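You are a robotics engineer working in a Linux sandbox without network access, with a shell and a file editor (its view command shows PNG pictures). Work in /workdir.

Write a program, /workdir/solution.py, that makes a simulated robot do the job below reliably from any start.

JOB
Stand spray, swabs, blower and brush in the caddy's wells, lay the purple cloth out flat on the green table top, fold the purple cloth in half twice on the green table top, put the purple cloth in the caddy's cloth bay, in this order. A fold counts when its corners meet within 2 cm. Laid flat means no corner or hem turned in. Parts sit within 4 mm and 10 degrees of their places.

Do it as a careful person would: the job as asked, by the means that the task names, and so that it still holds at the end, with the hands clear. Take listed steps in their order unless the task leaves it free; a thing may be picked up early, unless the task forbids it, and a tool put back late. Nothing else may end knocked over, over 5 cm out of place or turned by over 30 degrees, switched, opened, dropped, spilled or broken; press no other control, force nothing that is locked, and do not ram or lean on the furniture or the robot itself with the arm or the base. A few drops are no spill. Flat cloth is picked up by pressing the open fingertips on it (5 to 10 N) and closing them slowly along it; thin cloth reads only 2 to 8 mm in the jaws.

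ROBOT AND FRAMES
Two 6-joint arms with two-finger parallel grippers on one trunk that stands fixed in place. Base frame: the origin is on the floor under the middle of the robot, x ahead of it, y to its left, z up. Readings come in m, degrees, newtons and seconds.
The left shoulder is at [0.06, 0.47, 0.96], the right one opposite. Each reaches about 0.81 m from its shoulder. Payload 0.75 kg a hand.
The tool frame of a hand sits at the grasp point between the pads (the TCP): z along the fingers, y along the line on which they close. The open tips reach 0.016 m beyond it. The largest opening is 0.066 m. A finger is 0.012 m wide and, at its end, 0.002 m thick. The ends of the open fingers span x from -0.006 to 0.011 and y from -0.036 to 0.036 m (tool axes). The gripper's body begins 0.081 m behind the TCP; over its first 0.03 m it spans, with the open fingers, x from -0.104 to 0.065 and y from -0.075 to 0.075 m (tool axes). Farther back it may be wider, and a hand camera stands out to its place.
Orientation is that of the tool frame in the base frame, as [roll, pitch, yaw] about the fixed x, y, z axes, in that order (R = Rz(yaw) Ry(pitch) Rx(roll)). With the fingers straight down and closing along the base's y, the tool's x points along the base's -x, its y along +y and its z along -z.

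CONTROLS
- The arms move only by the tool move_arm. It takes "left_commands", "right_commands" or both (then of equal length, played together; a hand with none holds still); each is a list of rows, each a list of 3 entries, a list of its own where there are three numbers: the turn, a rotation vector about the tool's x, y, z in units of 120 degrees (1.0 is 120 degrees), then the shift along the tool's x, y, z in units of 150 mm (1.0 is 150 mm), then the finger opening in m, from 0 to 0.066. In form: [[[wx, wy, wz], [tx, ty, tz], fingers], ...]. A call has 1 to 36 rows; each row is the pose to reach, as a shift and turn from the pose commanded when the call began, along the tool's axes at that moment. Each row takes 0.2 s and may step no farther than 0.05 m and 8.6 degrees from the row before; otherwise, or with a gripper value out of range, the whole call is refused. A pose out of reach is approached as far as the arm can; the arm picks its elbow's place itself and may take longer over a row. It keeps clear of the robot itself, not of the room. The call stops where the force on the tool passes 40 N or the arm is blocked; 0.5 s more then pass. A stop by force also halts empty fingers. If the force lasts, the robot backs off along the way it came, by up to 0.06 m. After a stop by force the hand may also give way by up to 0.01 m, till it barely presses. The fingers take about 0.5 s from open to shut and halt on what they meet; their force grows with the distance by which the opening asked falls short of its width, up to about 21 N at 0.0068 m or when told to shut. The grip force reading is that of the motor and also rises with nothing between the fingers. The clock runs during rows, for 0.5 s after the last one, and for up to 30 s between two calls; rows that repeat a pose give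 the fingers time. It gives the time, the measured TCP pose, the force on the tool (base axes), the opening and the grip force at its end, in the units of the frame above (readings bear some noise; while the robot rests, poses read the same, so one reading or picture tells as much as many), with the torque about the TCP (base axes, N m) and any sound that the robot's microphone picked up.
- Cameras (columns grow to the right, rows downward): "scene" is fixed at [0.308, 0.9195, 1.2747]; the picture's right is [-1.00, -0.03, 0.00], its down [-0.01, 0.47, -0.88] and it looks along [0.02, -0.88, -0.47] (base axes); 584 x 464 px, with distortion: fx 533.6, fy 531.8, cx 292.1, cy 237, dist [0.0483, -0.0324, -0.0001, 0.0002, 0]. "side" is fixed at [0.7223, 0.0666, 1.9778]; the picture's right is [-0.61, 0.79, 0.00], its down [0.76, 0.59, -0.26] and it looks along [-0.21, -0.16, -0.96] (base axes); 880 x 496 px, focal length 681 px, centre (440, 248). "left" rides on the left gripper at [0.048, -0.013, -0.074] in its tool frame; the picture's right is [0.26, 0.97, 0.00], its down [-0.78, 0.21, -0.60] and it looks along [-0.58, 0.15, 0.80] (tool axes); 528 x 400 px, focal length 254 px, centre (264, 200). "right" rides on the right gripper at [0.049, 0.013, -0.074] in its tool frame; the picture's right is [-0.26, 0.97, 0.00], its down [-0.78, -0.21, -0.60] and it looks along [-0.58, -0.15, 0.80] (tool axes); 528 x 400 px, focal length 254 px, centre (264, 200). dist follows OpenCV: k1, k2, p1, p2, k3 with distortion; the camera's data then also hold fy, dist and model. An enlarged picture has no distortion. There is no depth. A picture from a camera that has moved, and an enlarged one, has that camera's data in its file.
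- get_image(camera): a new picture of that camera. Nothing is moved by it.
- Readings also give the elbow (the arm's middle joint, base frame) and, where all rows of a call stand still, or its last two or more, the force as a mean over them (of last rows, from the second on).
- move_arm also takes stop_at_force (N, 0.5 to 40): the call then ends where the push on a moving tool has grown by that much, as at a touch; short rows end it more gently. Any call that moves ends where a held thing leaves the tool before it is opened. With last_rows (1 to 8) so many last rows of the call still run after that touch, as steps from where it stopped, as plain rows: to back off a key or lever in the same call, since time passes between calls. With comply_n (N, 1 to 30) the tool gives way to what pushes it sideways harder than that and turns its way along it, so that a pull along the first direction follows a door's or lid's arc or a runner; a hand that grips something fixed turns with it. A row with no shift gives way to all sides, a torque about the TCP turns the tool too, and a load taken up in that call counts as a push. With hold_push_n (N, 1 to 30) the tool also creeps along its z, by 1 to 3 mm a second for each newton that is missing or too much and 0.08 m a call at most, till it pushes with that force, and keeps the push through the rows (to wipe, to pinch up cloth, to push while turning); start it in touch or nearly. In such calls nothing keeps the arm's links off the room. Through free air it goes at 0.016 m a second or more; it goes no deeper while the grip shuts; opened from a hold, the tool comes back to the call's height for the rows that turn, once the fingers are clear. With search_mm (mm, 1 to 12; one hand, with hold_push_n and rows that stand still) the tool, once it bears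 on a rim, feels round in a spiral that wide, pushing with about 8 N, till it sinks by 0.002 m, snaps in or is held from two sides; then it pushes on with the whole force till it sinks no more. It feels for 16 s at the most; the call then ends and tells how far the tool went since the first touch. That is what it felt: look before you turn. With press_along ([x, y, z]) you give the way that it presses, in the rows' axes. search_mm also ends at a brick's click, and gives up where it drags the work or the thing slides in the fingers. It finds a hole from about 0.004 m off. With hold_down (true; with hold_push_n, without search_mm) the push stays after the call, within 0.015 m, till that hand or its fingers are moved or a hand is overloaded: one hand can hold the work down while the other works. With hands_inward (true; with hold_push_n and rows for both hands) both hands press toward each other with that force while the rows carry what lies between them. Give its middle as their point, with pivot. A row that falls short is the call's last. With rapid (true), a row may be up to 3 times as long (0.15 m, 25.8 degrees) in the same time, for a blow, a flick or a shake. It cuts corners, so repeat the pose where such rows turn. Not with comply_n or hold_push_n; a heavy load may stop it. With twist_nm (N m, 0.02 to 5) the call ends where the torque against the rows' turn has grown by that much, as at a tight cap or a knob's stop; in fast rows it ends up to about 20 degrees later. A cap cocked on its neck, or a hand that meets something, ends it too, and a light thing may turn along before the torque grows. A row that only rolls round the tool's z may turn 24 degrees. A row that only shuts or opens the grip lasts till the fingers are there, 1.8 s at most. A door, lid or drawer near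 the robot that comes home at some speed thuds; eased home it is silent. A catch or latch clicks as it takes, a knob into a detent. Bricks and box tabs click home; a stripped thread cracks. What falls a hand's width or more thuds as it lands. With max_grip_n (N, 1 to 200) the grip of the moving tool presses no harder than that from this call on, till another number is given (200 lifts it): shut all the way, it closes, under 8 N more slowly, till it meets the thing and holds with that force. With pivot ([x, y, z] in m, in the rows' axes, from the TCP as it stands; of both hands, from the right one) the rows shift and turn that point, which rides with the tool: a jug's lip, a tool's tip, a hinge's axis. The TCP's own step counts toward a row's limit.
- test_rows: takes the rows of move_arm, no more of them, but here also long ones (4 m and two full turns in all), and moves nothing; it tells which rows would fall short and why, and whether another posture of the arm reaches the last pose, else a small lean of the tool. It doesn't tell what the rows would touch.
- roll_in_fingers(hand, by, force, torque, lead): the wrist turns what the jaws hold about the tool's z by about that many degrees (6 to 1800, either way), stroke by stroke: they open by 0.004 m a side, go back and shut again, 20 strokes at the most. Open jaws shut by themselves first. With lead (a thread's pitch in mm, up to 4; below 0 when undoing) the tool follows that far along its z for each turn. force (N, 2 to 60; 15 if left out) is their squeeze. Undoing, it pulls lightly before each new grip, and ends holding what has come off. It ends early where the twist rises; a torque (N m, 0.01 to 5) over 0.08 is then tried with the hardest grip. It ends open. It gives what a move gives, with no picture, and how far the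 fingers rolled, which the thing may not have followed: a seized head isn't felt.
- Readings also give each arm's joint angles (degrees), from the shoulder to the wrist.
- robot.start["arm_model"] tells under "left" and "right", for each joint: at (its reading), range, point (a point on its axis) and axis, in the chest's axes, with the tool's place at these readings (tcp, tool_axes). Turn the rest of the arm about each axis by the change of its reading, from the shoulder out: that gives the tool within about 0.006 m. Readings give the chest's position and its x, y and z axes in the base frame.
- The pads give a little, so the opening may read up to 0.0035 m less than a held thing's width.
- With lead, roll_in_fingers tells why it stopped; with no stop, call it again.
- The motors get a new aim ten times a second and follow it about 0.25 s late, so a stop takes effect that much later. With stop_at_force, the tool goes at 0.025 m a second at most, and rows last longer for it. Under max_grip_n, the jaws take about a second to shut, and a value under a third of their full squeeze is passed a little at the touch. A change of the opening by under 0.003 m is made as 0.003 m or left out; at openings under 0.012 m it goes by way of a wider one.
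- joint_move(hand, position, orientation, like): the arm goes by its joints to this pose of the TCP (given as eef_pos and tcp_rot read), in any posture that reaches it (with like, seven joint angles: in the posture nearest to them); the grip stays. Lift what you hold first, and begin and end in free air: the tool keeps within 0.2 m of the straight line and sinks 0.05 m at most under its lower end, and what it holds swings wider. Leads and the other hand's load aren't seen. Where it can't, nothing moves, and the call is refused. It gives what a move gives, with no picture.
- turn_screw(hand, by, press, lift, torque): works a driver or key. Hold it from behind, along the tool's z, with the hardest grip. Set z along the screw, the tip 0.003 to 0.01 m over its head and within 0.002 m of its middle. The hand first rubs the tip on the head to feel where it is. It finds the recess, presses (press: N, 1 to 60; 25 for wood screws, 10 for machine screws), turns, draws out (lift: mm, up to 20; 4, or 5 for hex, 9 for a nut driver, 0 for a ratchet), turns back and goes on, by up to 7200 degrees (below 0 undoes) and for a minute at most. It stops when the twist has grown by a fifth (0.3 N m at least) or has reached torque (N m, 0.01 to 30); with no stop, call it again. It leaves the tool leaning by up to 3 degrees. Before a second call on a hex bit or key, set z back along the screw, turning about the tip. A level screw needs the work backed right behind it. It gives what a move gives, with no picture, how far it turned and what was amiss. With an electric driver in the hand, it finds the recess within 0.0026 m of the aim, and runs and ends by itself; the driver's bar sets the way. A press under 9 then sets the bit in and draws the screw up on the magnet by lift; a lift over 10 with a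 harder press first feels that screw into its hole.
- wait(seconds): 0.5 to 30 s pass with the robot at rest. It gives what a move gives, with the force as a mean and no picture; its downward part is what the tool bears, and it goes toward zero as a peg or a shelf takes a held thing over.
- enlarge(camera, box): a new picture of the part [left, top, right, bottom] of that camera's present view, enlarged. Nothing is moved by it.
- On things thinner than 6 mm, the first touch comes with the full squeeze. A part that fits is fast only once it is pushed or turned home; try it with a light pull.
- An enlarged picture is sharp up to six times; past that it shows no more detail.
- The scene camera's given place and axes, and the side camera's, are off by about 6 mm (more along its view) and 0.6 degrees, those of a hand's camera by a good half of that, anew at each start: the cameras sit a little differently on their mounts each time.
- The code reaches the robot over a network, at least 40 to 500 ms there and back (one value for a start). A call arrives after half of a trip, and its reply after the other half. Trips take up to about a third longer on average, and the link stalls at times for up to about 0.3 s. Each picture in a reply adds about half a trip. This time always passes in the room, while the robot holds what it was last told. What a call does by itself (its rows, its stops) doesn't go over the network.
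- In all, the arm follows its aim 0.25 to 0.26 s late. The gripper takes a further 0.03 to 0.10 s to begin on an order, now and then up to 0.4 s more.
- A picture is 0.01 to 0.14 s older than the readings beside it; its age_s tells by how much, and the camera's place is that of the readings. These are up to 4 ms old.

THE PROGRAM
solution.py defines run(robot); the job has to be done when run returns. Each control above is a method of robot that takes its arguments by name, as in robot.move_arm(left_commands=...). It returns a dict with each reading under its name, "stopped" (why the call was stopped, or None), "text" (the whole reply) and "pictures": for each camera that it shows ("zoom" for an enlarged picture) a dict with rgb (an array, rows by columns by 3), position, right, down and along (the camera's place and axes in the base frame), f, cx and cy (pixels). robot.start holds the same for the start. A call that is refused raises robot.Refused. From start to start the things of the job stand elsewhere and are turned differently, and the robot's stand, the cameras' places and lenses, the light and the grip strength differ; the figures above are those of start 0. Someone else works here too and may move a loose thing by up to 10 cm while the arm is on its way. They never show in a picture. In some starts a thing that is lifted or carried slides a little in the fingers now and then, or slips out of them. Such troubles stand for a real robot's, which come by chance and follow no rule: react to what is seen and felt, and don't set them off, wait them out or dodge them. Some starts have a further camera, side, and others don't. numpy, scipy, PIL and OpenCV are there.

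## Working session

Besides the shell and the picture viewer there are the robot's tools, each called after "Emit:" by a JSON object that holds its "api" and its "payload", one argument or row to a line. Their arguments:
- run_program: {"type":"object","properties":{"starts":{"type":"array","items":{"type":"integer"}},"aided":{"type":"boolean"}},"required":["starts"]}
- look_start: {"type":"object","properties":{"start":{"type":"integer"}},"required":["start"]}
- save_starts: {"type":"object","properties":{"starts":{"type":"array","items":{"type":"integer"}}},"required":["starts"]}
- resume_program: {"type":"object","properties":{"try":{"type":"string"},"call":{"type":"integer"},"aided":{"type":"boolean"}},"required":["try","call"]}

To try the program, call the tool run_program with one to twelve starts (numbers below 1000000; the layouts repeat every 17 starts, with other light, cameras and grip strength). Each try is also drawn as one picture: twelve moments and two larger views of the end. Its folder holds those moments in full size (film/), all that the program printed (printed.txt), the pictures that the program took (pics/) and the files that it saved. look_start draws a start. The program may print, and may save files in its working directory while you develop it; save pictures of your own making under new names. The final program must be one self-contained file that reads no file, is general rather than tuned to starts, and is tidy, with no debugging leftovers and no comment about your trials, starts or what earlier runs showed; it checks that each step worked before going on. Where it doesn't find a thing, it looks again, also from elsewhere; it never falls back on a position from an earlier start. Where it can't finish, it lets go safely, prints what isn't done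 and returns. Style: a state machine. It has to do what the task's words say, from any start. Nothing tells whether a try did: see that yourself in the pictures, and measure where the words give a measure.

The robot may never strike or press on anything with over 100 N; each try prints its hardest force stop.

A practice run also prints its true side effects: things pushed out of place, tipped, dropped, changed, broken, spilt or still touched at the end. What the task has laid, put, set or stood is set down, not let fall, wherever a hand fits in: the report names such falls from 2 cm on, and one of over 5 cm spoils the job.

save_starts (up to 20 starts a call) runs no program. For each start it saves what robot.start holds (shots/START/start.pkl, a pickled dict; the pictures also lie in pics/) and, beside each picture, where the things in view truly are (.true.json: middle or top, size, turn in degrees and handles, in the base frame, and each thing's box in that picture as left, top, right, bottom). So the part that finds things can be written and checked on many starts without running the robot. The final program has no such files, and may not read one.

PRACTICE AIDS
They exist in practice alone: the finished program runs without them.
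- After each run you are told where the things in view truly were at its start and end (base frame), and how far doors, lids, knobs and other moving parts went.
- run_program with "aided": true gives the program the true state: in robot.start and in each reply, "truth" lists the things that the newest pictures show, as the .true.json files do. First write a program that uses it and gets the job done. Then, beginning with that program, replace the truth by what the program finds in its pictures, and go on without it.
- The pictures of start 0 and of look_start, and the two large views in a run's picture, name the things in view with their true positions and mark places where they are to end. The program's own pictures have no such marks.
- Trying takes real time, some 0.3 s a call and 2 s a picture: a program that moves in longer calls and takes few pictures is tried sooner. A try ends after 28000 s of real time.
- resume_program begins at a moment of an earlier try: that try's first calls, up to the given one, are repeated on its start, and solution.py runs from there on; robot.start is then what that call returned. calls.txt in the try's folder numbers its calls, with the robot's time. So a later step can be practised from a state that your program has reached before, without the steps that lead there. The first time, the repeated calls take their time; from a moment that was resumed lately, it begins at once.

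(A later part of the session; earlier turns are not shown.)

```bash
cd /workdir && for a in 22:008 30:018 25:011 23:009 30:007 31:017 21:007 25:018 23:015 20:004 21:010 22:014 18:008; do s=${a%:*}; d=${a#*:}; grep -A1 "scan d$d" runs/077_start$s/log.txt | cut -c1-200; done; head -c 900 runs/078_start11/printed.txt
```

```text
   scan d008 area 0.92  open 0.88 [[566, -300, 1], [609, -8, 21], [304, -12, 1], [332, -315, 2]]
     sheet [305, 300, 305, 274] fill 1.01 lacks [-1, -3, 5, 4] raised [2, 0, 4, 5] at [334, -315] pairs [234, 296, 304, 306, 389, 415]
   scan d018 area 0.89  open 0.86 [[364, -284, 3], [375, 24, 3], [633, 16, 1], [620, -295, 1]]
     sheet [273, 305, 284, 307] fill 1.01 lacks [6, 0, 1, 5] raised [5, 1, 2, 2] at [365, -283] pairs [256, 258, 308, 311, 402, 404]
   scan d011 area 0.87  open 0.85 [[581, -63, 8], [351, -102, 1], [385, -396, 1], [620, -370, 4]]
     sheet [314, 270, 293, 275] fill 1.01 lacks [4, 1, 1, 1] raised [3, 1, 6, 5] at [394, -395] pairs [234, 237, 295, 310, 380, 387]
   scan d009 area 0.85  open 0.83 [[291, -49, 1], [506, -69, 18], [517, -350, 2], [310, -356, 1]]
     sheet [312, 266, 308, 263] fill 1.00 lacks [1, 5, 1, 9] raised [1, 3, 1, 1] at [302, -357] pairs [207, 217, 282, 308, 348, 377]
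   scan d007 area 0.88  open 0.86 [[378, 4, 1], [626, -10, 5], [621, -311, 2], [371, -301, 1]]
     sheet [277, 304, 272, 312] fill 1.00 lacks [7, 1, 6, 7] raised [6, 2, 3, 5] at [372, -304] pairs [248, 250, 301, 305, 388, 397]
   scan d017 area 0.90  open 0.88 [[255, -332, 1], [550, -306, 1], [540, -17, 4], [270, -23, 2]]
     sheet [311, 279, 310, 276] fill 1.01 lacks [3, 0, 8, 3] raised [1, 2, 0, 1] at [255, -329] pairs [270, 289, 297, 310, 399, 425]
   scan d007 area 0.95  open 0.9 [[616, -4, 1], [315, -3, 1], [308, -307, 9], [613, -292, 1]]
     sheet [306, 308, 279, 309] fill 1.01 lacks [5, 5, 3, -6] raised [3, 2, 2, 1] at [307, -305] pairs [288, 301, 304, 305, 415, 432]
   scan d018 area 0.75  open 0.74 [[370, -311, 1], [360, -87, 1], [592, -65, 2], [610, -295, 7]]
     sheet [269, 271, 258, 278] fill 1.00 lacks [7, -1, 0, -2] raised [1, 0, 6, 4] at [388, -347] pairs [224, 231, 233, 241, 325, 332]
   scan d015 area 0.95  open 0.93 [[577, -320, 1], [282, -370, 1], [274, -63, 1], [570, -62, 1]]
     sheet [299, 308, 305, 308] fill 0.98 lacks [15, 10, 1, 9] raised [1, 1, 1, 2] at [271, -367] pairs [258, 296, 299, 307, 397, 422]
   scan d004 area 0.99  open 0.96 [[294, 7, 1], [289, -293, 1], [598, -316, 1], [606, -10, 2]]
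     sheet [309, 299, 310, 312] fill 1.01 lacks [3, 0, 6, 4] raised [1, 0, 1, 2] at [289, -295] pairs [300, 306, 310, 312, 424, 444]
   scan d010 area 1.00  open 0.97 [[622, -309, 1], [620, 5, 1], [312, -3, 9], [322, -311, 1]]
     sheet [300, 313, 308, 313] fill 1.01 lacks [-2, 1, 2, 6] raised [1, 2, 0, 1] at [320, -306] pairs [300, 308, 308, 314, 434, 436]
   scan d014 area 1.01  open 0.97 [[319, -2, 1], [315, -306, 10], [621, -321, 6], [630, -11, 1]]
     sheet [311, 311, 309, 311] fill 1.00 lacks [0, 3, 8, -1] raised [1, 0, 2, 1] at [313, -311] pairs [304, 306, 310, 311, 432, 439]
   scan d008 area 1.00  open 0.96 [[592, -52, 3], [304, -72, 1], [312, -376, 5], [620, -362, 12]]
     sheet [312, 299, 309, 315] fill 1.00 lacks [3, 4, 6, 2] raised [4, 0, 1, 1] at [315, -377] pairs [289, 304, 308, 311, 427, 430]
inspect call 2 real 0.0
   scan d000 area 0.51  open 0.5 [[304, -166, 2], [611, -150, 2], [624, -147, 1], [306, -163, 1]]
     sheet [151, 317, 156, 317] fill 1.01 lacks [2, -2, 0, 0] raised [1, 2, 2, 1] at [311, -165] pairs [4, 13, 305, 307, 318, 321]
fold call 11 real 0.5
      sure left 1 17
      miss left [-0.3 -2.4  2.7] -0.001
      miss right [ 0.6 -1.3  1.2] -0.002
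   ridge (array([ 1.9, -0.4,  7.1]), 'yaw -88 lean 30 slope 0.052', array([-2. ,  5.4, 12. ])) (array([-0.1,  1.7,  3.3]), 'yaw -87 lean 10 slope 0.048', array([-1.8, -2.2,  8.6]))
   !! move_arm stopped in row 2 (right hand): the held thing left the tool; the commanded pose is now the measured one []
        cut short at [0.0359, 0.0347] [array([ 1.7, -1.4,  3.3]), array([1. , 0.4, 4.8])]
  snap 1 ridge [[0.315, -0.162, 0.752], [0.596, -0.164, 0.742], [0.608, -0.161, 0.741], [0.316, -0.158, 0.741]] 0.48 0.757 {}
    
```

```bash
cd /workdir; wc -l src/*.py; cat src/f_cloth.py
```

```text
   439 src/a_core.py
   230 src/b_caddy.py
   276 src/b_things.py
   193 src/c_survey.py
   360 src/d_stock.py
   128 src/dev.py
   245 src/e_clothsight.py
   409 src/f_cloth.py
   227 src/g_spread.py
   199 src/h_fold.py
   197 src/z_job.py
  2903 total
# ------------------------------------------------------------------ handling the cloth

class ClothHands:
    """What the hands can do with cloth: look at it, pinch, drag, smooth and carry it."""

    GAP = 0.04      # the opening with which cloth is pinched
    PUSH = 8        # how hard the fingertips press on it
    LEANS = (0, 10, -10, 20, -20, 30, -30, 37, 43)
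    WAYS = np.array([unit(at(direction(a), z)) for a in range(0, 360, 15) for z in (-0.7, 0.0, 0.7)])

    def __init__(self, site):
        self.site, self.rig, self.arms = site, site.rig, site.arms
        self.seen = None        # the cloth's footprint at the last scan
        self.middle = None      # where it should be now

    # ---- looking

    def overhead(self, hand, target, aside, height):
        """A pose from which the hand's camera looks down on the target between the open fingers."""
        arm = self.arms[hand]
        line = arm.mount.R @ unit([0, 0.2, 1])
        for h, ahead in itertools.product(np.arange(height, 0.2, -0.04), (0, 0.04, 0.08)):
            eye = at(target + aside * h + (ahead, 0), TABLE_Z + h)
            for yaw in (150, 120, 90, -90, -120, -150, 0):
                R = hand_axes(arm.bearing(eye) + yaw)
                R = swing(R @ line, at(target, TABLE_Z) - eye) @ R
                pose = Pose(eye - R @ arm.mount.p, R)
                if self.site.allows(hand, pose):
                    return pose
        return None

    def locate(self, hand):
        """A rough footprint from one picture: from over the cloth's last place, else from anywhere."""
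        table = self.site.table
        centre = (table.low + table.high) / 2
        places = [centre + (0, dy) for dy in (-0.14, -0.32, 0.05, 0.25)]
        for place in places if self.middle is None else [self.middle] + places:
            for _ in range(3):
                pose = self.overhead(hand, place, np.array([-0.35, 0.0]), 0.5)
                if pose is None:
                    break
                self.site.travel(hand, pose, opening=OPEN)
                rough = Footprint([self.site.look(hand)], place, 0.42, cell=0.003)
                if not rough.found:
                    break
                if norm(rough.middle - place) < 0.07:
                    return rough
                place = rough.middle
        raise Trouble("the cloth is not to be seen")

    def look_down(self, hand, target, aside, rim):
        """An enlarged picture of a rim of points from over a target, as a list that is empty if there is none."""
        pose = self.overhead(hand, target, aside, np.clip(2.2 * np.linalg.norm(rim - target, axis=1).max(), 0.36, 0.5))
        if pose is None:
            return []
        self.site.travel(hand, pose)
        return [self.site.look(hand, np.c_[rim, np.full(len(rim), CLOTH_Z)])]

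    def scan(self, flat=False, hand="right", z=CLOTH_Z):
        """The cloth's footprint, from three sides; and from more if a part of it stayed hidden."""
        self.site.use(hand)
        cloth = self.locate(hand)
        rim = cloth.rim(0.025)
        views = [self.site.look(hand, np.c_[rim, np.full(len(rim), CLOTH_Z)])]
        for side in (300, 60):
            views += self.look_down(hand, cloth.middle, 0.27 * direction(side) - (0.06, 0), rim)
        for more in (0.03, 0.05, None):
            area = cloth.middle, np.linalg.norm(rim - cloth.middle, axis=1).max() + 0.02
            cloth = Footprint(views, *area, z=z)
            if not cloth.found:
                raise Trouble("the cloth is not to be seen")
            if len(cloth.unseen) < 6 or more is None:
                break
            rim = cloth.rim(more)
            views += self.look_down(hand, (cloth.middle + 2 * cloth.unseen[len(cloth.unseen) // 2]) / 3, np.array([-0.2, 0]), rim)
        if flat or cloth.area > 0.6 * CLOTH_SIDE ** 2:
            cloth = Footprint(cloth.registered_views(), *area, z=z)
        DEV.scanned(self.site, cloth, views)  # DEV
        self.seen, self.middle = cloth, cloth.middle
        return cloth

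    def make_sure(self, hand):
        """Checks that as much of the cloth's outline as the hand's camera shows is still where it was."""
        view = self.site.look(hand)
        rims = [np.c_[rim, np.full(len(rim), self.seen.z)] for rim in map(self.seen.rim, (-0.012, 0.014))]
        shown = np.min([view.sample(~view.hidden, rim[None]) for rim in rims], 0) > 0.99
        inner, outer = (view.sample(purpleness(view), rim[None]) > 0.5 for rim in rims)
        bare = view.sample(is_green(view.rgb), rims[0][None]) > 0.5
        wrong = (shown & (bare & ~inner | outer)).sum()
        DEV.show("      sure", hand, wrong, shown.sum())  # DEV
        if wrong > 4 + 0.3 * shown.sum():
            raise Trouble("the cloth has been moved")

    # ---- poses

    def clear(self, pose, opening):
        """Whether the hand keeps off the caddy and the things, and its body off the table."""
        skin = hand_skin(opening)
        points, body = pose.point(skin), skin[:, 2] < -0.05
        solids = [self.site.caddy, *self.site.things.values()]
        return (points[body, 2].min() > TABLE_Z + 0.012 and all(solid.gap(points[body]) > 0.008 for solid in solids)
                and all(solid.gap(points) > 0.003 for solid in solids))

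    def apart(self, *poses):
        """Whether the two hands, in these poses, keep off each other and off each other's forearm."""
        skins = [pose.point(hand_skin(self.GAP)) for pose in poses]
        if ((skins[1] @ self.WAYS.T).min(0) - (skins[0] @ self.WAYS.T).max(0)).max() < 0.012:
            return False
        for arm, pose, skin in zip(self.arms.values(), poses, skins[::-1]):
            q = arm.solve(pose)
            joints = arm.chain(arm.q if q is None else q)[1]
            if np.linalg.norm(np.linspace(joints[2], joints[4], 12)[:, None] - skin, axis=2).min() < 0.06:
                return False
        return True

    def can_press(self, hand, places, axes, gap=GAP):
        """Whether both fingertips can be pressed on the table at all of these places."""
        poses = [tip_pose(at(place, TABLE_Z + 0.005), axes) for place in places]
        return all(self.site.table.inset(pose.tip + np.outer((-gap, gap), axes[:, 1]) / 2).min() > 0.008
                   and self.clear(pose, gap)
                   and self.site.allows(hand, pose.shifted(-0.013 * UP), pose.shifted(0.04 * UP), opening=gap, margin=1.5)
                   for pose in poses)

    def levels(self, hand, places, yaw, gap=GAP):
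        """The axes of this yaw with which the hand can press on the places, the steepest first."""
        return (R for R in (hand_axes(yaw, lean) for lean in self.LEANS) if self.can_press(hand, places, R, gap))

    def level(self, hand, places, *yaws, gap=GAP):
        """The first of the `levels` for any of these yaws, or None."""
        return next((R for yaw in yaws for R in self.levels(hand, places, yaw, gap)), None)

    def level_like(self, hand, places, axes, gap=GAP):
        """The axes nearest to the given ones with which the hand can press on the places, or None."""
        yaw = lean_and_yaw(axes)[1]
        options = [hand_axes(yaw + by, lean) for by in (-24, -12, 0, 12, 24) for lean in self.LEANS]
        options.sort(key=lambda R: norm(R[:, 2] - axes[:, 2]) ** 2 + 3 * norm(R[:, 1] - axes[:, 1]) ** 2)
        return next((R for R in options if self.can_press(hand, places, R, gap)), None)

    def aloft(self, hand, tip, axes):
        """The pose with the shut fingers at a point, leaning from these axes and raised no more than is needed."""
        arm = self.arms[hand]
        way = at(direction(arm.bearing(tip) - 90), 0)
        leaning = [turn(np.radians(lean) * way) @ axes for lean in sorted(range(-32, 81, 4), key=abs)]
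        leaning = [R for R in leaning if R[2, 2] < -0.15]
        poses = (tip_pose(tip + by * UP, R) for by in np.arange(0, 0.06, 0.006) for R in leaning)
        pose = next((pose for pose in poses if arm.spans(pose) and self.clear(pose, 0.0)
                     and self.site.allows(hand, pose, opening=0.0, margin=1.5)), None)
        return pose or arm.drawn_in(tip_pose(tip + max(TABLE_Z + 0.12 - tip[2], 0) * UP, leaning[-1]))

    def both_aloft(self, tips, axes):
        way = at(direction(heading(tips[1] - tips[0]) - 90), 0)
        for tilt in np.radians(np.arange(0, 41, 5)):
            poses = [self.aloft(hand, tip, turn(side * tilt * way) @ R)
                     for hand, tip, R, side in zip(HANDS, tips, axes, (1, -1))]
            if self.apart(*poses):
                break
        return poses

    def pinches(self, hand, corner, yaw, leeway=90):
        """Ways to pinch a corner with about this yaw or its opposite, the best first: (cost, pose on the table)."""
        options = []
        for d in range(-180, 180, 15):
            x, y = direction(yaw + d), direction(yaw + d + 90)
            place = corner.tip + sum(hem * (0.005 + (self.GAP / 2 + 0.002) * abs(y @ hem) + 0.006 * abs(x @ hem))
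                                     for hem in corner.hems)
            wrist = wrap(yaw + d - self.arms[hand].bearing(place))
            if abs(wrap(d, 180)) <= leeway:
                options.append(((wrap(d, 180) / 25) ** 2 + (wrist / 120) ** 2, yaw + d, place))
        for cost, way, place in sorted(options, key=lambda option: option[0]):
            for R in self.levels(hand, [place], way):
                yield cost + (1 - R[2, 2] ** 2) * 2, tip_pose(at(place, TABLE_Z), R)

    # ---- one hand

    def giving(self, hand):
        """The way in which the arm gives when the table pushes its fingers up. Pressed against it, they do not slide."""
        reach = self.arms[hand].pose.tip - self.arms[hand].shoulder
        return unit(UP + at(unit(reach[:2]), 0) * min(1.25 * -reach[2] / norm(reach[:2]), 0.6))

    def bear(self, hand, rows, push):
        along = -self.giving(hand) @ self.arms[hand].aim.R
        return self.rig.send({hand: rows}, hold_push_n=push, press_along=along.tolist())

    def pressing(self, hand, rows, push):
        """Plays rows of (level shift, opening) while the fingertips press on the table."""
        start = self.arms[hand].aim
        for _ in range(4):
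            start = Pose(at(start.p, self.arms[hand].aim.p[2]), start.R)
            stopped = self.bear(hand, [(start.shifted(at(shift, 0)), opening) for shift, opening in rows], push)
            if not stopped:
                return
            # Cloth that shifts under the fingertips can end the call as a lost load would.
            row = re.search(r"row (\d+).*left the tool", stopped)
            if row is None:
                break
            rows = rows[min(int(row[1]), len(rows)) - 1:]
        raise Trouble(f"the {hand} hand was stopped on the cloth ({stopped})")

    def approach(self, hand, pose, opening):
        """Brings the hand over a pose on the table."""
        if norm(self.rig.aimed(hand).tip - pose.tip - 0.05 * UP) > 0.003 or self.arms[hand].opening != opening:
            self.site.travel(hand, pose.shifted(0.05 * UP), opening=opening, height=TABLE_Z + 0.1)

    def touch(self, hand, pose, opening, push, within=0.004):
        """Comes down on a pose on the table, anew if it would miss it along the jaws, and presses."""
        arm = self.arms[hand]
        self.approach(hand, pose, opening)
        low = pose.shifted((0.003 + 0.008 * norm(pose.R[:2, 2])) * UP + 0.004 * self.giving(hand))
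        arm.aim = arm.read
        self.site.move(hand, low, step=0.02)
        for _ in range(3):
            miss = low.tip - arm.pose.tip
            DEV.show("      miss", hand, (miss * 1e3).round(1), "%.3f" % (arm.pose.R[2, 1] - pose.R[2, 1])) if within < .003 else 0  # DEV
            if abs(miss @ pose.R[:, 1]) < within and norm(miss) < 0.005:
                break
            aimed = self.rig.aimed(hand)
            again = tip_pose(aimed.tip + miss, low.R @ arm.pose.R.T @ aimed.R)
            self.site.move(hand, arm.drawn_in(again.shifted(0.035 * UP)), again, step=0.02)
        self.pressing(hand, [((0, 0), opening)] * 6, push)

    def even_out(self, hand, slope, push):
        """Rocks the pressing hand until the line of its fingertips has this slope, so that both bear alike."""
        arm = self.arms[hand]
        for _ in range(4):
            jaw = arm.pose.R[:, 1]
            if abs(jaw[2] - slope) < 0.004:
                break
            rocked = tip_pose(arm.aim.tip, turn((slope - jaw[2]) * unit(np.cross(jaw, UP))) @ arm.aim.R)
            self.bear(hand, [(rocked, arm.opening)] * 2, push)

    def rise(self, by, *hands):
        ways = {}
        for hand in hands:
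            arm = self.arms[hand]
            relieved = self.rig.aimed(hand).shifted((0.02 if arm.pressed else 0.0) * self.giving(hand))
            ways[hand] = [arm.drawn_in(relieved), arm.drawn_in(relieved.shifted(by * UP))]
        self.rig.follow(ways, 0.025)
        for arm in map(self.arms.get, hands):
            arm.aim = arm.read

    def hover(self, *hands):
        """Raises pressing hands until their fingertips are just clear of the cloth."""
        starts = {hand: self.arms[hand].pose.tip for hand in hands}
        for by in [0.012] + [0.004] * 8:
            low = [hand for hand in hands if self.arms[hand].pose.tip[2] < starts[hand][2] + 0.0015]
            if not low:
                break
            self.rig.follow({hand: [self.rig.aimed(hand).shifted(by * self.giving(hand))] for hand in low})
            DEV.show("      hover", *[((self.arms[hand].pose.tip - starts[hand]) * 1e3).round(1) for hand in hands])  # DEV

    def holds(self, hand):
        return self.arms[hand].opening == 0 and self.arms[hand].width > 0.0012

    def pinch(self, hand, pose, inward, gap=GAP, push=8):
        """Pinches up the cloth at a pose on the table; if that fails, a little farther in."""
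        for deeper in (0.0, 0.004, 0.012):
            self.touch(hand, pose.shifted(at(deeper * inward, 0)), gap, push)
            self.pressing(hand, [((0, 0), opening) for opening in np.linspace(gap, 0, round(gap / 0.013) + 1)[1:]], push)
            self.rise(0.02, hand)
            DEV.show("   pinch", hand, pose.tip[:2].round(3), "yaw %.0f lean %.0f" % (lean_and_yaw(pose.R)[1], np.degrees(norm(lean_and_yaw(pose.R)[0]))), self.arms[hand].width)  # DEV
            if self.holds(hand):
                return
        raise Trouble(f"the {hand} hand got no hold of the cloth")

    def unpinch(self, hand):
        """Lets go while pressing, which spreads the pleat again. A jaw on the robot's side stays in place."""
        jaw = self.arms[hand].pose.R[:2, 1]
        away = jaw * np.clip(2 * jaw[0], -1, 1)
        self.pressing(hand, [((0, 0), 0.0)] * 6, 6)
        self.pressing(hand, [(away * w / 2, w) for w in (0.014, 0.024, 0.034, 0.044, 0.044)], 6)

    def release(self, *hands):
        """Opens shut fingers just a little, so that they push no cloth aside, and raises them."""
        shut = [hand for hand in hands if self.arms[hand].opening < 0.02]
        if shut:
            self.rig.set_fingers(dict.fromkeys(shut, 0.02), rows=2)
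        self.rise(0.08, *hands)

    def pressable(self, places, yaws, gap):
        """A hand that can press on these places, and its axes; the right one if it can."""
        for hand in HANDS[::-1]:
            ordered = sorted(yaws, key=lambda yaw: abs(wrap(yaw - self.arms[hand].bearing(places[0]))))
            R = self.level(hand, places, *ordered, gap=gap)
            if R is not None:
                return hand, R
        return None

    def slide(self, hand, by):
        """Slides the cloth on which the hand presses, and lifts the hand."""
        arm = self.arms[hand]
        goal = arm.pose.tip[:2] + by
        for _ in range(2):
            rest = goal - arm.pose.tip[:2]
            count = min(int(norm(rest) / 0.012) + 1, 36)
            if norm(rest) > 0.004:
                self.pressing(hand, [(rest * (i + 1) / count, arm.opening) for i in range(count)], 3)
        self.rise(0.04, hand)

    def drag(self, start, by):
        """Presses on a spot of the cloth and slides it over the table, as far as one hand gets."""
        for share in (1, 0.7, 0.4):
            found = self.pressable([start, start + share * by], range(0, 360, 30), self.GAP)
            if found:
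                self.site.use(found[0])
                self.touch(found[0], tip_pose(at(start, TABLE_Z), found[1]), self.GAP, 3)
                self.slide(found[0], share * by)
                self.middle = self.middle + share * by
                return
        raise Trouble("no hand gets to that part of the cloth")

    def smooth(self, place, outward):
        """One fingertip pins the cloth at a place while the other sweeps outward just over it. Returns whether it could."""
        for way in heading(outward) + np.array([0, 20, -20, 40, -40]):
            out = direction(way)
            found = self.pressable([place + OPEN / 2 * out], (way + 90, way - 90), OPEN)
            if found and self.can_press(found[0], [place], found[1], 0.0):
                hand, R = found[0], turn(np.radians(3) * np.cross(at(out, 0), UP)) @ found[1]
                self.site.use(hand)
                self.touch(hand, tip_pose(at(place, TABLE_Z), R), 0.0, 4)
                self.pressing(hand, [(out * w / 2, w) for w in np.r_[np.linspace(0, OPEN, 9)[1:], OPEN]], 4)
                self.rise(0.04, hand)
                return True
        return False

    # ---- both hands

    def together(self, pairs, step=0.03, **options):
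        """Takes both hands, with the cloth, through pairs of poses."""
        stopped = self.rig.follow({hand: [pair[i] for pair in pairs] for i, hand in enumerate(HANDS)}, step, **options)
        if stopped or not all(map(self.holds, HANDS)):
            raise Trouble(f"the cloth was not carried to the end ({stopped or 'it slipped out'})")

    def stroke(self, pins, start, end):
        """One hand pins the cloth at the first of some places that will do; the other strokes it taut toward an end.

        Returns whether the hands could get there.
        """
        way = heading(end - start)
        for (holder, stroker), pin in itertools.product((HANDS, HANDS[::-1]), pins):
            bearing = self.arms[holder].bearing(pin)
            held = [tip_pose(at(pin, TABLE_Z), R) for by in (0, -30, 30) for R in self.levels(holder, [pin], bearing + by, 0.0)]
            yaws = sorted(way + np.array([90, -90, 60, -60, 120, -120]), key=lambda yaw: abs(wrap(yaw - self.arms[stroker].bearing(end))) > 120)
            strokes = (tip_pose(at(start, TABLE_Z), R) for yaw in yaws for R in self.levels(stroker, [start, end], yaw, 0.0))
            for b, a in itertools.product(strokes if held else (), held):
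                if all(self.apart(*(a, b.shifted(by * UP))[::1 if holder == "left" else -1]) for by in (0, 0.05, 0.1)):
                    self.make_way() if holder == "left" else self.site.use(holder)
                    self.touch(holder, a, 0.0, self.PUSH)
                    self.touch(stroker, b, 0.0, 3)
                    count = int(norm(end - start) / 0.01) + 1
                    self.pressing(stroker, [((end - start) * (i + 1) / count, 0.0) for i in range(count)], 3)
                    self.rise(0.05, *HANDS)
                    return True
        return False

    def make_way(self):
        """Takes the right hand to where it waits for the left one to take hold."""
        tip = at((self.site.table.low[0] + 0.13, self.site.caddy.pose.p[1] - 0.55), TABLE_Z + 0.25)
        self.site.travel("right", self.aloft("right", tip, hand_axes(0)))

    def part(self):
        """Takes the hands a little way from each other, and up."""
        away = at(unit((self.arms["left"].pose.tip - self.arms["right"].pose.tip)[:2]), 0)
        self.rig.follow({hand: [self.arms[hand].drawn_in(self.rig.aimed(hand).shifted(by * away + 0.02 * UP))]
                         for hand, by in zip(HANDS, (0.02, -0.07))}, 0.02)

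    def gather(self, width):
        """Narrows both pressing hands to a width, and presses anew whenever that is cut short."""
        for _ in range(4):
            rows = round((max(arm.opening for arm in self.arms.values()) - width) / 0.007)
            if rows < 1 or not self.rig.set_fingers(dict.fromkeys(HANDS, width), rows=rows):
                return
            DEV.show("        cut short at", [a.width for a in self.arms.values()], [a.force for a in self.arms.values()])  # DEV
            for hand, arm in self.arms.items():
                self.pressing(hand, [((0, 0), max(arm.width, width))] * 6, self.PUSH)

    def pinch_ridge(self, poses, gap, within=0.002):
        """Both hands pinch at once, which raises a straight ridge between them. They shut just clear of the table."""
        self.make_way()
        self.approach("left", poses[0], gap)
        self.make_sure("left")
        for hand, pose in zip(HANDS, poses):
            self.touch(hand, pose, gap, self.PUSH, within)
            self.even_out(hand, pose.R[2, 1], self.PUSH)
        DEV.show("   ridge", *[(((a.pose.tip - p.tip) * 1e3).round(1), "yaw %.0f lean %.0f slope %.3f" % (lean_and_yaw(p.R)[1], np.degrees(norm(lean_and_yaw(p.R)[0])), a.pose.R[2, 1]), a.force) for a, p in zip(self.arms.values(), poses)])  # DEV
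        self.gather(0.015)
        DEV.snap("ridge")  # DEV
        self.hover(*HANDS)
        DEV.show("        ", *[(((a.pose.tip - p.tip) * 1e3).round(1), a.width, a.force) for a, p in zip(self.arms.values(), poses)])  # DEV
        self.rig.set_fingers(dict.fromkeys(HANDS, 0.0), rows=2)
        DEV.show("        ", *[(((a.pose.tip - p.tip) * 1e3).round(1), a.width, a.force) for a, p in zip(self.arms.values(), poses)]); DEV.snap("ridge")  # DEV
        self.rise(0.02, *HANDS)
        if not all(map(self.holds, HANDS)):
            raise Trouble("a hand got no hold of the cloth")

    def span(self):
        return norm(self.arms["left"].pose.tip - self.arms["right"].pose.tip)

    def stretch(self):
        """Draws the right hand away from the left until the cloth between them is taut. Returns their distance."""
        arm = self.arms["right"]
        for _ in range(7):
            was, away = self.span(), unit(arm.pose.tip - self.arms["left"].pose.tip)
            self.rig.send({"right": [(arm.aim, 0.0)] * 14}, hold_push_n=2, press_along=(away @ arm.aim.R).tolist())
            if self.span() < was + 0.02:
                break
        DEV.show("   stretch %.3f %.3f" % (was, self.span()))  # DEV
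        for arm in self.arms.values():
            arm.aim = arm.read
        return self.span()
```

```bash
cd /workdir; cat src/h_fold.py; cat src/z_job.py
```

```text
# ------------------------------------------------------------------ folding the cloth

class Folder:
    """Folds the cloth: lifts it by its middle line, so that the halves hang alike, and draws it onto the table."""

    BITE = 0.04         # how far within an edge the inner fingertip starts
    INSET = 0.016       # how far from its ends an edge is taken
    AROUND = 0.05       # the opening with which an edge is taken
    HIGH = 0.17         # how high the hands hold a hanging half
    DESCENT = ((0.18, 0.16), (0.15, 0.125), (0.1, 0.08), (0.04, 0.035), (0.0, 0.014))   # way left, and height

    def __init__(self, spreader):
        self.spreader, self.hands, self.site, self.arms = spreader, spreader.hands, spreader.site, spreader.arms

    # ---- where to take hold

    def grips(self, places, gap, turning=0, tilt=0):
        """For each hand a pose on the table, with the jaws across the line between the places; or None."""
        line, choices = heading(places[1] - places[0]), []
        for hand, place in zip(HANDS, places):
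            wrists = {yaw: wrap(yaw - self.arms[hand].bearing(place)) for yaw in (line, line + 180)}
            options = [((wrist / 300) ** 2 + (lean / 60) ** 2, turn(at(np.radians(tilt) * direction(line), 0)) @ hand_axes(yaw, lean))
                       for yaw, wrist in wrists.items() if max(abs(wrist), abs(wrist + turning)) < 145
                       for lean in self.hands.LEANS]
            choices.append([(cost, tip_pose(at(place, TABLE_Z), R)) for cost, R in options
                            if self.hands.can_press(hand, [place], R, gap)])
            if not choices[-1]:
                return None
        return self.best_pair(choices)

    def best_pair(self, choices):
        """Of each hand's choices of (cost, pose), the cheapest two that keep the hands apart; or None."""
        pairs = sorted(itertools.product(*choices), key=lambda pair: pair[0][0] + pair[1][0])
        return next(((a, b) for (_, a), (_, b) in pairs
                     if self.hands.apart(a, b) and self.hands.apart(a, b.shifted(0.04 * UP))), None)

    @staticmethod
    def across(sheet, side, insets):
        """Two places on the line from the middle of a side to the middle of the opposite one."""
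        a, b = sheet.on_side(side), sheet.on_side(side + 2)
        return np.array([a + insets[0] * unit(b - a), b + insets[1] * unit(a - b)])

    def first_grips(self, sheet, shift=0):
        for side in sheet.side_facing(direction(100)), sheet.side_facing(direction(190)):
            places = self.across(sheet, side, (0.016, 0.016)) + shift
            poses = self.grips(places, self.hands.GAP, wrap(-heading(places[1] - places[0])))
            if poses:
                return poses
        return None

    def around(self, hand, point, inward, layers):
        """Poses with one fingertip on the table beyond a point of an edge, and the other on the layers."""
        place = point + (self.BITE - self.AROUND / 2) * inward
        tilt = turn((0.001 + 0.00075 * layers) / self.AROUND * np.cross(at(inward, 0), UP))
        for yaw, lean in itertools.product(heading(inward) + np.array([90, -90]), self.hands.LEANS):
            R, wrist = tilt @ hand_axes(yaw, lean), wrap(yaw - self.arms[hand].bearing(place))
            if abs(wrist) < 145 and self.hands.can_press(hand, [place], R, self.AROUND):
                # For the way to the bay the hands lean apart already, as they must there.
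                leaning = R[:2, 2] @ direction(heading(inward) + 90) - (layers > 2) * (0.6 if hand == "right" else -0.3)
                yield (wrist / 300) ** 2 + 4 * leaning ** 2, tip_pose(at(place, TABLE_Z), R)

    def edge_grips(self, sheet, shift=0):
        """For each hand a pose around the near edge of the folded cloth, by its corners; or None."""
        side = sheet.side_facing(direction(180))
        a, b = self.across_edge(sheet, side) + shift
        layers = 2 if sheet.sides.max() > 0.75 * CLOTH_SIDE else 4
        return self.best_pair([list(self.around(hand, point, direction(heading(b - a) + 90), layers))
                               for hand, point in zip(HANDS, (a, b))])

    def across_edge(self, sheet, side):
        share = self.INSET / sheet.sides[side]
        return np.array([sheet.on_side(side, share), sheet.on_side(side, 1 - share)])

    def slide_for(self, sheet, grips):
        """The slide that brings the grips within reach; it takes the cloth over the table's edge only if it must."""
        spreader = self.spreader
        for overhang, gap in itertools.product((-0.01, 0.01, 0.025, 0.045), (0.026, 0.016, 0.04)):
            x = max(spreader.edge - overhang, Site.STAND_X + 0.03) - sheet.outline[:, 0].min()
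            beside = sheet.outline[:, 0] + x > self.site.caddy.pose.p[0] - Caddy.HALF[0] - 0.015
            by = np.array([x, spreader.wall - gap - sheet.outline[beside, 1].max()])
            if all(grips(sheet, by + slack) for slack in ((0, 0), (0.004, -0.004), (0, 0.003))):
                return by
        raise Trouble("the hands cannot both get to the cloth")

    def within_reach(self, sheet, grips):
        """The poses in which to take hold, after sliding the cloth nearer if need be."""
        for _ in range(3):
            poses = grips(sheet)
            if poses:
                return sheet, poses
            by = self.slide_for(sheet, grips)
            ahead = min(0.4 * ((sheet.outline - sheet.middle) @ unit(by)).max(), 0.06)
            self.hands.drag(sheet.middle + ahead * unit(by), by)
            cloth = self.hands.scan(flat=True)
            was, sheet = sheet, sheet.moved_onto(cloth, by, self.spreader.edge)
            DEV.show("   nearer", by, "misfit %.4f" % sheet.misfit); DEV.sheet(self.site, Sheet(cloth))  # DEV
            if sheet.misfit > 0.008:
                break
            if cloth.outline[:, 0].min() > self.spreader.edge and abs(cloth.area / was.area - 1) < 0.03:
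                sheet = Sheet(cloth)
        raise Trouble("the cloth could not be slid within reach")

    # ---- drawing it down

    def carry(self, marks, most=45):
        """Takes what both hands hold through marks of (the left hand's place, the heading of their line, height)."""
        a, b = (self.arms[hand].pose.tip[:2] for hand in HANDS)
        axes, span = [steeper(self.arms[hand].pose.R, most) for hand in HANDS], norm(b - a) + 0.004
        marks = [(a, heading(b - a), 0.08), (a, heading(b - a), marks[0][2])] + marks
        way = [self.hands.both_aloft([at(place + aside * direction(line), TABLE_Z + height) for aside in (0, span)],
                                     [spin(line - heading(b - a)) @ R for R in axes]) for place, line, height in marks]
        DEV.way(self, way)  # DEV
        self.hands.together(way[:2])
        DEV.snap("up", "scene"); DEV.show("   widths", [a.width for a in self.arms.values()])  # DEV
        self.hands.together(way[2:3], rest=8)
        self.hands.together(way[3:], step=0.02)
        DEV.snap("down", "scene")  # DEV
        self.hands.release(*HANDS)

    # ---- the steps

    def fold_once(self, sheet):
        """Leaves a strip that runs away from the robot, its closed edge toward the caddy."""
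        hands = self.hands
        hands.pinch_ridge(self.within_reach(sheet, self.first_grips)[1], hands.GAP, within=0.001)
        a, b = (self.arms[hand].pose.tip[:2] for hand in HANDS)
        goal = np.array([max(self.spreader.edge, Site.STAND_X + 0.07) + 0.04, self.spreader.lane])
        start, line = goal - (0, self.DESCENT[0][0]), heading(b - a)
        self.carry([(a + share * (start - a), line * (1 - share), self.HIGH) for share in (0.25, 0.5, 0.75, 1)]
                   + [(goal - (0, left), 0, height) for left, height in self.DESCENT], most=10)
        hands.middle = goal + (0.14, -0.06)

    def far_corner(self, guess, along):
        """The strip's open corner, as the right hand sees it from over the strip."""
        cloth = Footprint([self.site.look("right")], guess - 0.01 * along, 0.07)
        DEV.foot("corner", cloth, self.site); DEV.save("view", cloth.views[0].rgb)  # DEV
        if not cloth.found:
            return guess
        (a, p), (b, q) = (Sheet.hem(cloth, heading(along) - aside) for aside in (0, 90))
        return np.linalg.solve([a, b], [p, q])

    def fold_again(self, sheet):
        """Lifts the strip's near end, draws the far end within reach and lays the one on the other."""
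        hands = self.hands
        sheet, poses = self.within_reach(sheet, self.edge_grips)
        side = sheet.side_facing(direction(180))
        start, along = sheet.on_side(side + 1, 0), unit(sheet.on_side(side + 2) - sheet.on_side(side))
        half = sheet.sides[(side + 1) % 4] / 2
        hands.pinch_ridge(poses, self.AROUND)
        aside = [pose.tip[:2] - start - (self.BITE - self.AROUND / 2) * along for pose in poses]
        axes, radius = [arm.pose.R for arm in self.arms.values()], half - self.BITE

        def over(corner, ahead, height):
            return hands.both_aloft([at(corner + offset + ahead * along, TABLE_Z + height) for offset in aside], axes)

        way = [over(start, 0.015, 0.05), over(start, -0.01, 0.11), over(start, -0.03, radius), over(start, 0.02, radius)]
        DEV.way(self, way)  # DEV
        hands.together(way)
        goal = self.far_corner(start + (half + 0.02) * along, along)
        DEV.snap("up", "scene"); DEV.show("   corner", goal, goal - start, [a.width for a in self.arms.values()])  # DEV
        arc = [over(goal, radius * share - half, radius * rise) for share, rise in ((0.4, 0.8), (0.7, 0.52), (0.9, 0.25))]
        end = over(goal, -self.BITE, 0.012)
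        DEV.way(self, arc + [end])  # DEV
        hands.together(arc[:2])
        for arm in self.arms.values():
            arm.aim = arm.read
        hands.together([arc[2], end])
        DEV.snap("down", "scene"); DEV.show("   placed", *[((a.pose.tip - p.tip) * 1e3).round(1) for a, p in zip(self.arms.values(), end)])  # DEV
        self.site.rig.set_fingers(dict.fromkeys(HANDS, 0.02), rows=2)
        DEV.snap("open", "scene")  # DEV
        self.site.rig.follow({hand: poses for hand, *poses in zip(HANDS, over(goal, -0.01, 0.03), over(goal, -0.01, 0.09))}, 0.02)
        hands.middle = goal - half / 2 * along + np.mean(aside, 0)
        for offset in aside[::-1]:
            hands.smooth(goal + offset - 0.056 * along, along)
            DEV.snap("smoothed", "scene")  # DEV

    def stow(self, sheet):
        """Takes the folded cloth by its closed edge, sets its open edge down in the bay and lays it back from there."""
        hands = self.hands
        hands.pinch_ridge(self.within_reach(sheet, self.edge_grips)[1], self.AROUND)
        caddy, aside = self.site.caddy, Caddy.BAY[1] + hands.span() / 2
        way = [(caddy.pose.point([x, aside, 0])[:2], np.degrees(caddy.place[2]) - 90, height)
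               for x, height in ((0.055, 0.2), (0.057, 0.11), (0.03, 0.09), (-0.002, 0.065), (-0.025, 0.04), (-0.036, 0.022))]
        self.carry(way)
        hands.middle = caddy.pose.point([*Caddy.BAY, 0])[:2]

    def fetch(self, cloth):
        """Takes the cloth out of the bay again and puts it on the table."""
        place = cloth.inside(self.site.caddy.pose.point([*Caddy.BAY, 0])[:2], 0.025)
        poses = (tip_pose(at(place, TABLE_Z + Caddy.FLOOR_Z), hand_axes(yaw, lean))
                 for lean in self.hands.LEANS for yaw in (-45, -70, -20))
        pose = next((pose for pose in poses if self.site.allows("left", pose.shifted(-0.013 * UP), pose.shifted(0.04 * UP))
                     and self.hands.clear(pose.shifted(0.008 * UP), self.hands.GAP)), None)
        if pose is None:
            raise GiveUp("the cloth cannot be taken out of the caddy")
        self.site.use("left")
        self.hands.pinch("left", pose, direction(180))
        self.hands.rise(0.1, "left")
        self.spreader.put_down()
# ------------------------------------------------------------------ the job

class Job:
    """The state machine. Each state is a method that returns the next state, or None at the end."""

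    def __init__(self, robot):
        self.site = Site(Rig(robot))
        self.stocker = Stocker(self.site)
        self.hands = ClothHands(self.site)
        self.spreader = Spreader(self.hands)
        self.folder = Folder(self.spreader)
        self.name = self.near = None    # the thing that is being put away, and where it was last
        self.cloth = self.sheet = None  # the cloth as it was last seen
        self.folds = 0                  # how many folds were begun since it lay flat
        self.stowed = False
        self.visits = collections.Counter()

    def count(self, what, limit):
        """Gives up when the same thing has been tried too often."""
        self.visits[what] += 1
        if self.visits[what] > limit:
            raise GiveUp(f"too many tries to {what}")

    def run(self, state):
        while state:
            DEV.state(self, state)  # DEV
            try:
                state = state()
            except GiveUp as reason:
                print("giving up:", reason)
                state = self.give_up
            except (Trouble, ArithmeticError, LookupError, ValueError) as trouble:
                print("trouble:", trouble)
                None if isinstance(trouble, Trouble) else DEV.show(_tb.format_exc())  # DEV
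                state = self.recover

    def survey(self):
        self.site.survey()
        self.stocker.take_stock()
        return self.next_thing

    def next_thing(self):
        self.name = next((name for name in SHAPES if name not in self.stocker.seated), None)
        if self.name is None:
            return self.finish if self.stowed else self.inspect
        self.near = None
        return self.pick if self.name in self.site.things else self.seek

    def seek(self):
        self.count(f"find the {self.name}", 8)
        self.stocker.seek(self.name, self.near)
        return self.pick

    def pick(self):
        self.count(f"pick up the {self.name}", 9)
        thing = self.site.things[self.name]
        self.near = thing.along(0.04)
        hand, grasp = self.stocker.plan_pick(thing)
        DEV.show("   grasp", hand, "yaw %.0f lean %.0f" % (lean_and_yaw(grasp.R)[1], np.degrees(norm(lean_and_yaw(grasp.R)[0]))))  # DEV
        return self.seat if self.stocker.pick(hand, self.name, grasp) else self.seek

    def seat(self):
        stocker = self.stocker
        for _ in range(2):
            goal = stocker.fit_to_seat(stocker.hand, stocker.held)
            if goal is None:
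                break
            stocker.carry(goal)
            if stocker.seat():
                stocker.let_go()
                return self.check_seat
        return self.set_aside

    def check_seat(self):
        stocker, well = self.stocker, self.site.caddy.well(self.name)
        if stocker.is_seated(self.name, self.site.look("left")) or stocker.is_seated(self.name, stocker.glance(well)):
            stocker.seated.append(self.name)
            return self.next_thing
        self.near = well
        return self.seek

    def set_aside(self):
        """Puts the held thing down where it can be taken with a better grasp."""
        stocker = self.stocker
        near = self.site.arms[stocker.hand].pose.p
        goal = (stocker.fit_to_stand(stocker.hand, stocker.held, near)
                or stocker.fit_to_lay(stocker.hand, stocker.held, near))
        if goal is None:
            raise GiveUp(f"there is no place to put the {self.name} down")
        self.near = goal.p
        stocker.set_down(goal)
        return self.seek

    def recover(self):
        """After a stop or a loss: goes on from what the hand now holds."""
        self.count("recover", 25)
        stocker = self.stocker
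        if self.site.table is None:
            return self.survey
        if self.name is None:
            self.spreader.put_down()
            return self.check_wells if self.stowed else self.inspect
        if stocker.hand and self.site.arms[stocker.hand].width > 0.003:
            stocker.feel_and_see()
            stocker.lift(0.06)
            return self.seat
        if stocker.hand:
            self.near = self.site.arms[stocker.hand].pose.p
            stocker.hand = stocker.held = None
        for hand, arm in self.site.arms.items():
            if arm.pose.tip[2] < Site.SAFE_Z - 0.02:
                self.site.rig.go(hand, arm.drawn_in(stocker.backed_off(self.site.rig.aimed(hand), 0.12)), step=0.025)
        thing = self.site.things.get(self.name)
        if thing and norm((thing.foot - self.site.caddy.well(self.name))[:2]) < 0.01:
            return self.check_seat
        return self.seek

    def inspect(self):
        """Looks at the cloth, and goes on from the shape that it has."""
        self.count("get the cloth into shape", 45)
        self.cloth = self.hands.scan(flat=self.folds > 0)
        self.sheet = Sheet(self.cloth)
        DEV.sheet(self.site, self.sheet)  # DEV
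        if self.site.caddy.beyond_bay(self.cloth.middle[None])[0] < 0:
            return self.check_bay
        while self.folds and not self.sheet.folded(self.folds):
            self.folds -= 1
        if self.folds:
            return self.fold if self.folds == 1 else self.stow
        if self.spreader.rough_corners(self.sheet):
            return self.smooth
        return self.fold if self.sheet.flat else self.spread

    def spread(self):
        self.spreader.open_out(self.cloth)
        return self.inspect

    def smooth(self):
        self.spreader.smooth(self.cloth, self.sheet)
        return self.inspect

    def fold(self):
        self.folds += 1
        (self.folder.fold_once if self.folds == 1 else self.folder.fold_again)(self.sheet)
        return self.inspect

    def stow(self):
        self.folder.stow(self.sheet)
        return self.check_bay

    def check_bay(self):
        self.count("put the cloth in the bay", 6)
        self.cloth = self.hands.scan(flat=True, hand="left", z=CLOTH_Z + Caddy.FLOOR_Z)
        self.stocker.follow_caddy(self.cloth.views[0])
        self.sheet = Sheet(self.cloth)
        beyond = self.site.caddy.beyond_bay(self.cloth.outline)
        DEV.sheet(self.site, self.sheet); DEV.show("   beyond bay %.4f" % beyond.max(), self.site.caddy.place)  # DEV
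        if beyond.min() > 0:
            return self.inspect
        self.stowed = self.folds == 2 and beyond.max() < 0.004 and self.sheet.folded(2)
        return self.check_wells if self.stowed else self.fetch

    def fetch(self):
        self.folds = 0
        self.folder.fetch(self.cloth)
        return self.inspect

    def check_wells(self):
        """Makes sure that the work with the cloth has left the four things in their wells."""
        stocker, doubtful = self.stocker, list(self.stocker.seated)
        for aside in (0, 35, -35):
            view = doubtful and stocker.glance(self.site.caddy.pose.point([0, Caddy.WELL_Y, 0]), (aside, 0))
            doubtful = [name for name in doubtful if view and not stocker.is_seated(name, view)]
        for name in doubtful:
            stocker.seated.remove(name)
            del self.site.things[name]
        return self.next_thing

    def finish(self):
        for hand in HANDS:
            self.site.park(hand)
        return None

    def give_up(self):
        """Lets go safely and tells what is not done."""
        for step in self.set_aside if self.stocker.hand else self.spreader.put_down, self.finish:
                step()
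        undone = [f"the {name} is not in its well" for name in SHAPES if name not in self.stocker.seated]
        undone += ["the cloth is not folded twice"] * (self.folds < 2) + ["the cloth is not in its bay"] * (not self.stowed)
        print("not done:", "; ".join(undone) or "the last check")
        return None


def run(robot):
    job = Job(robot)
    job.run(job.survey)
```

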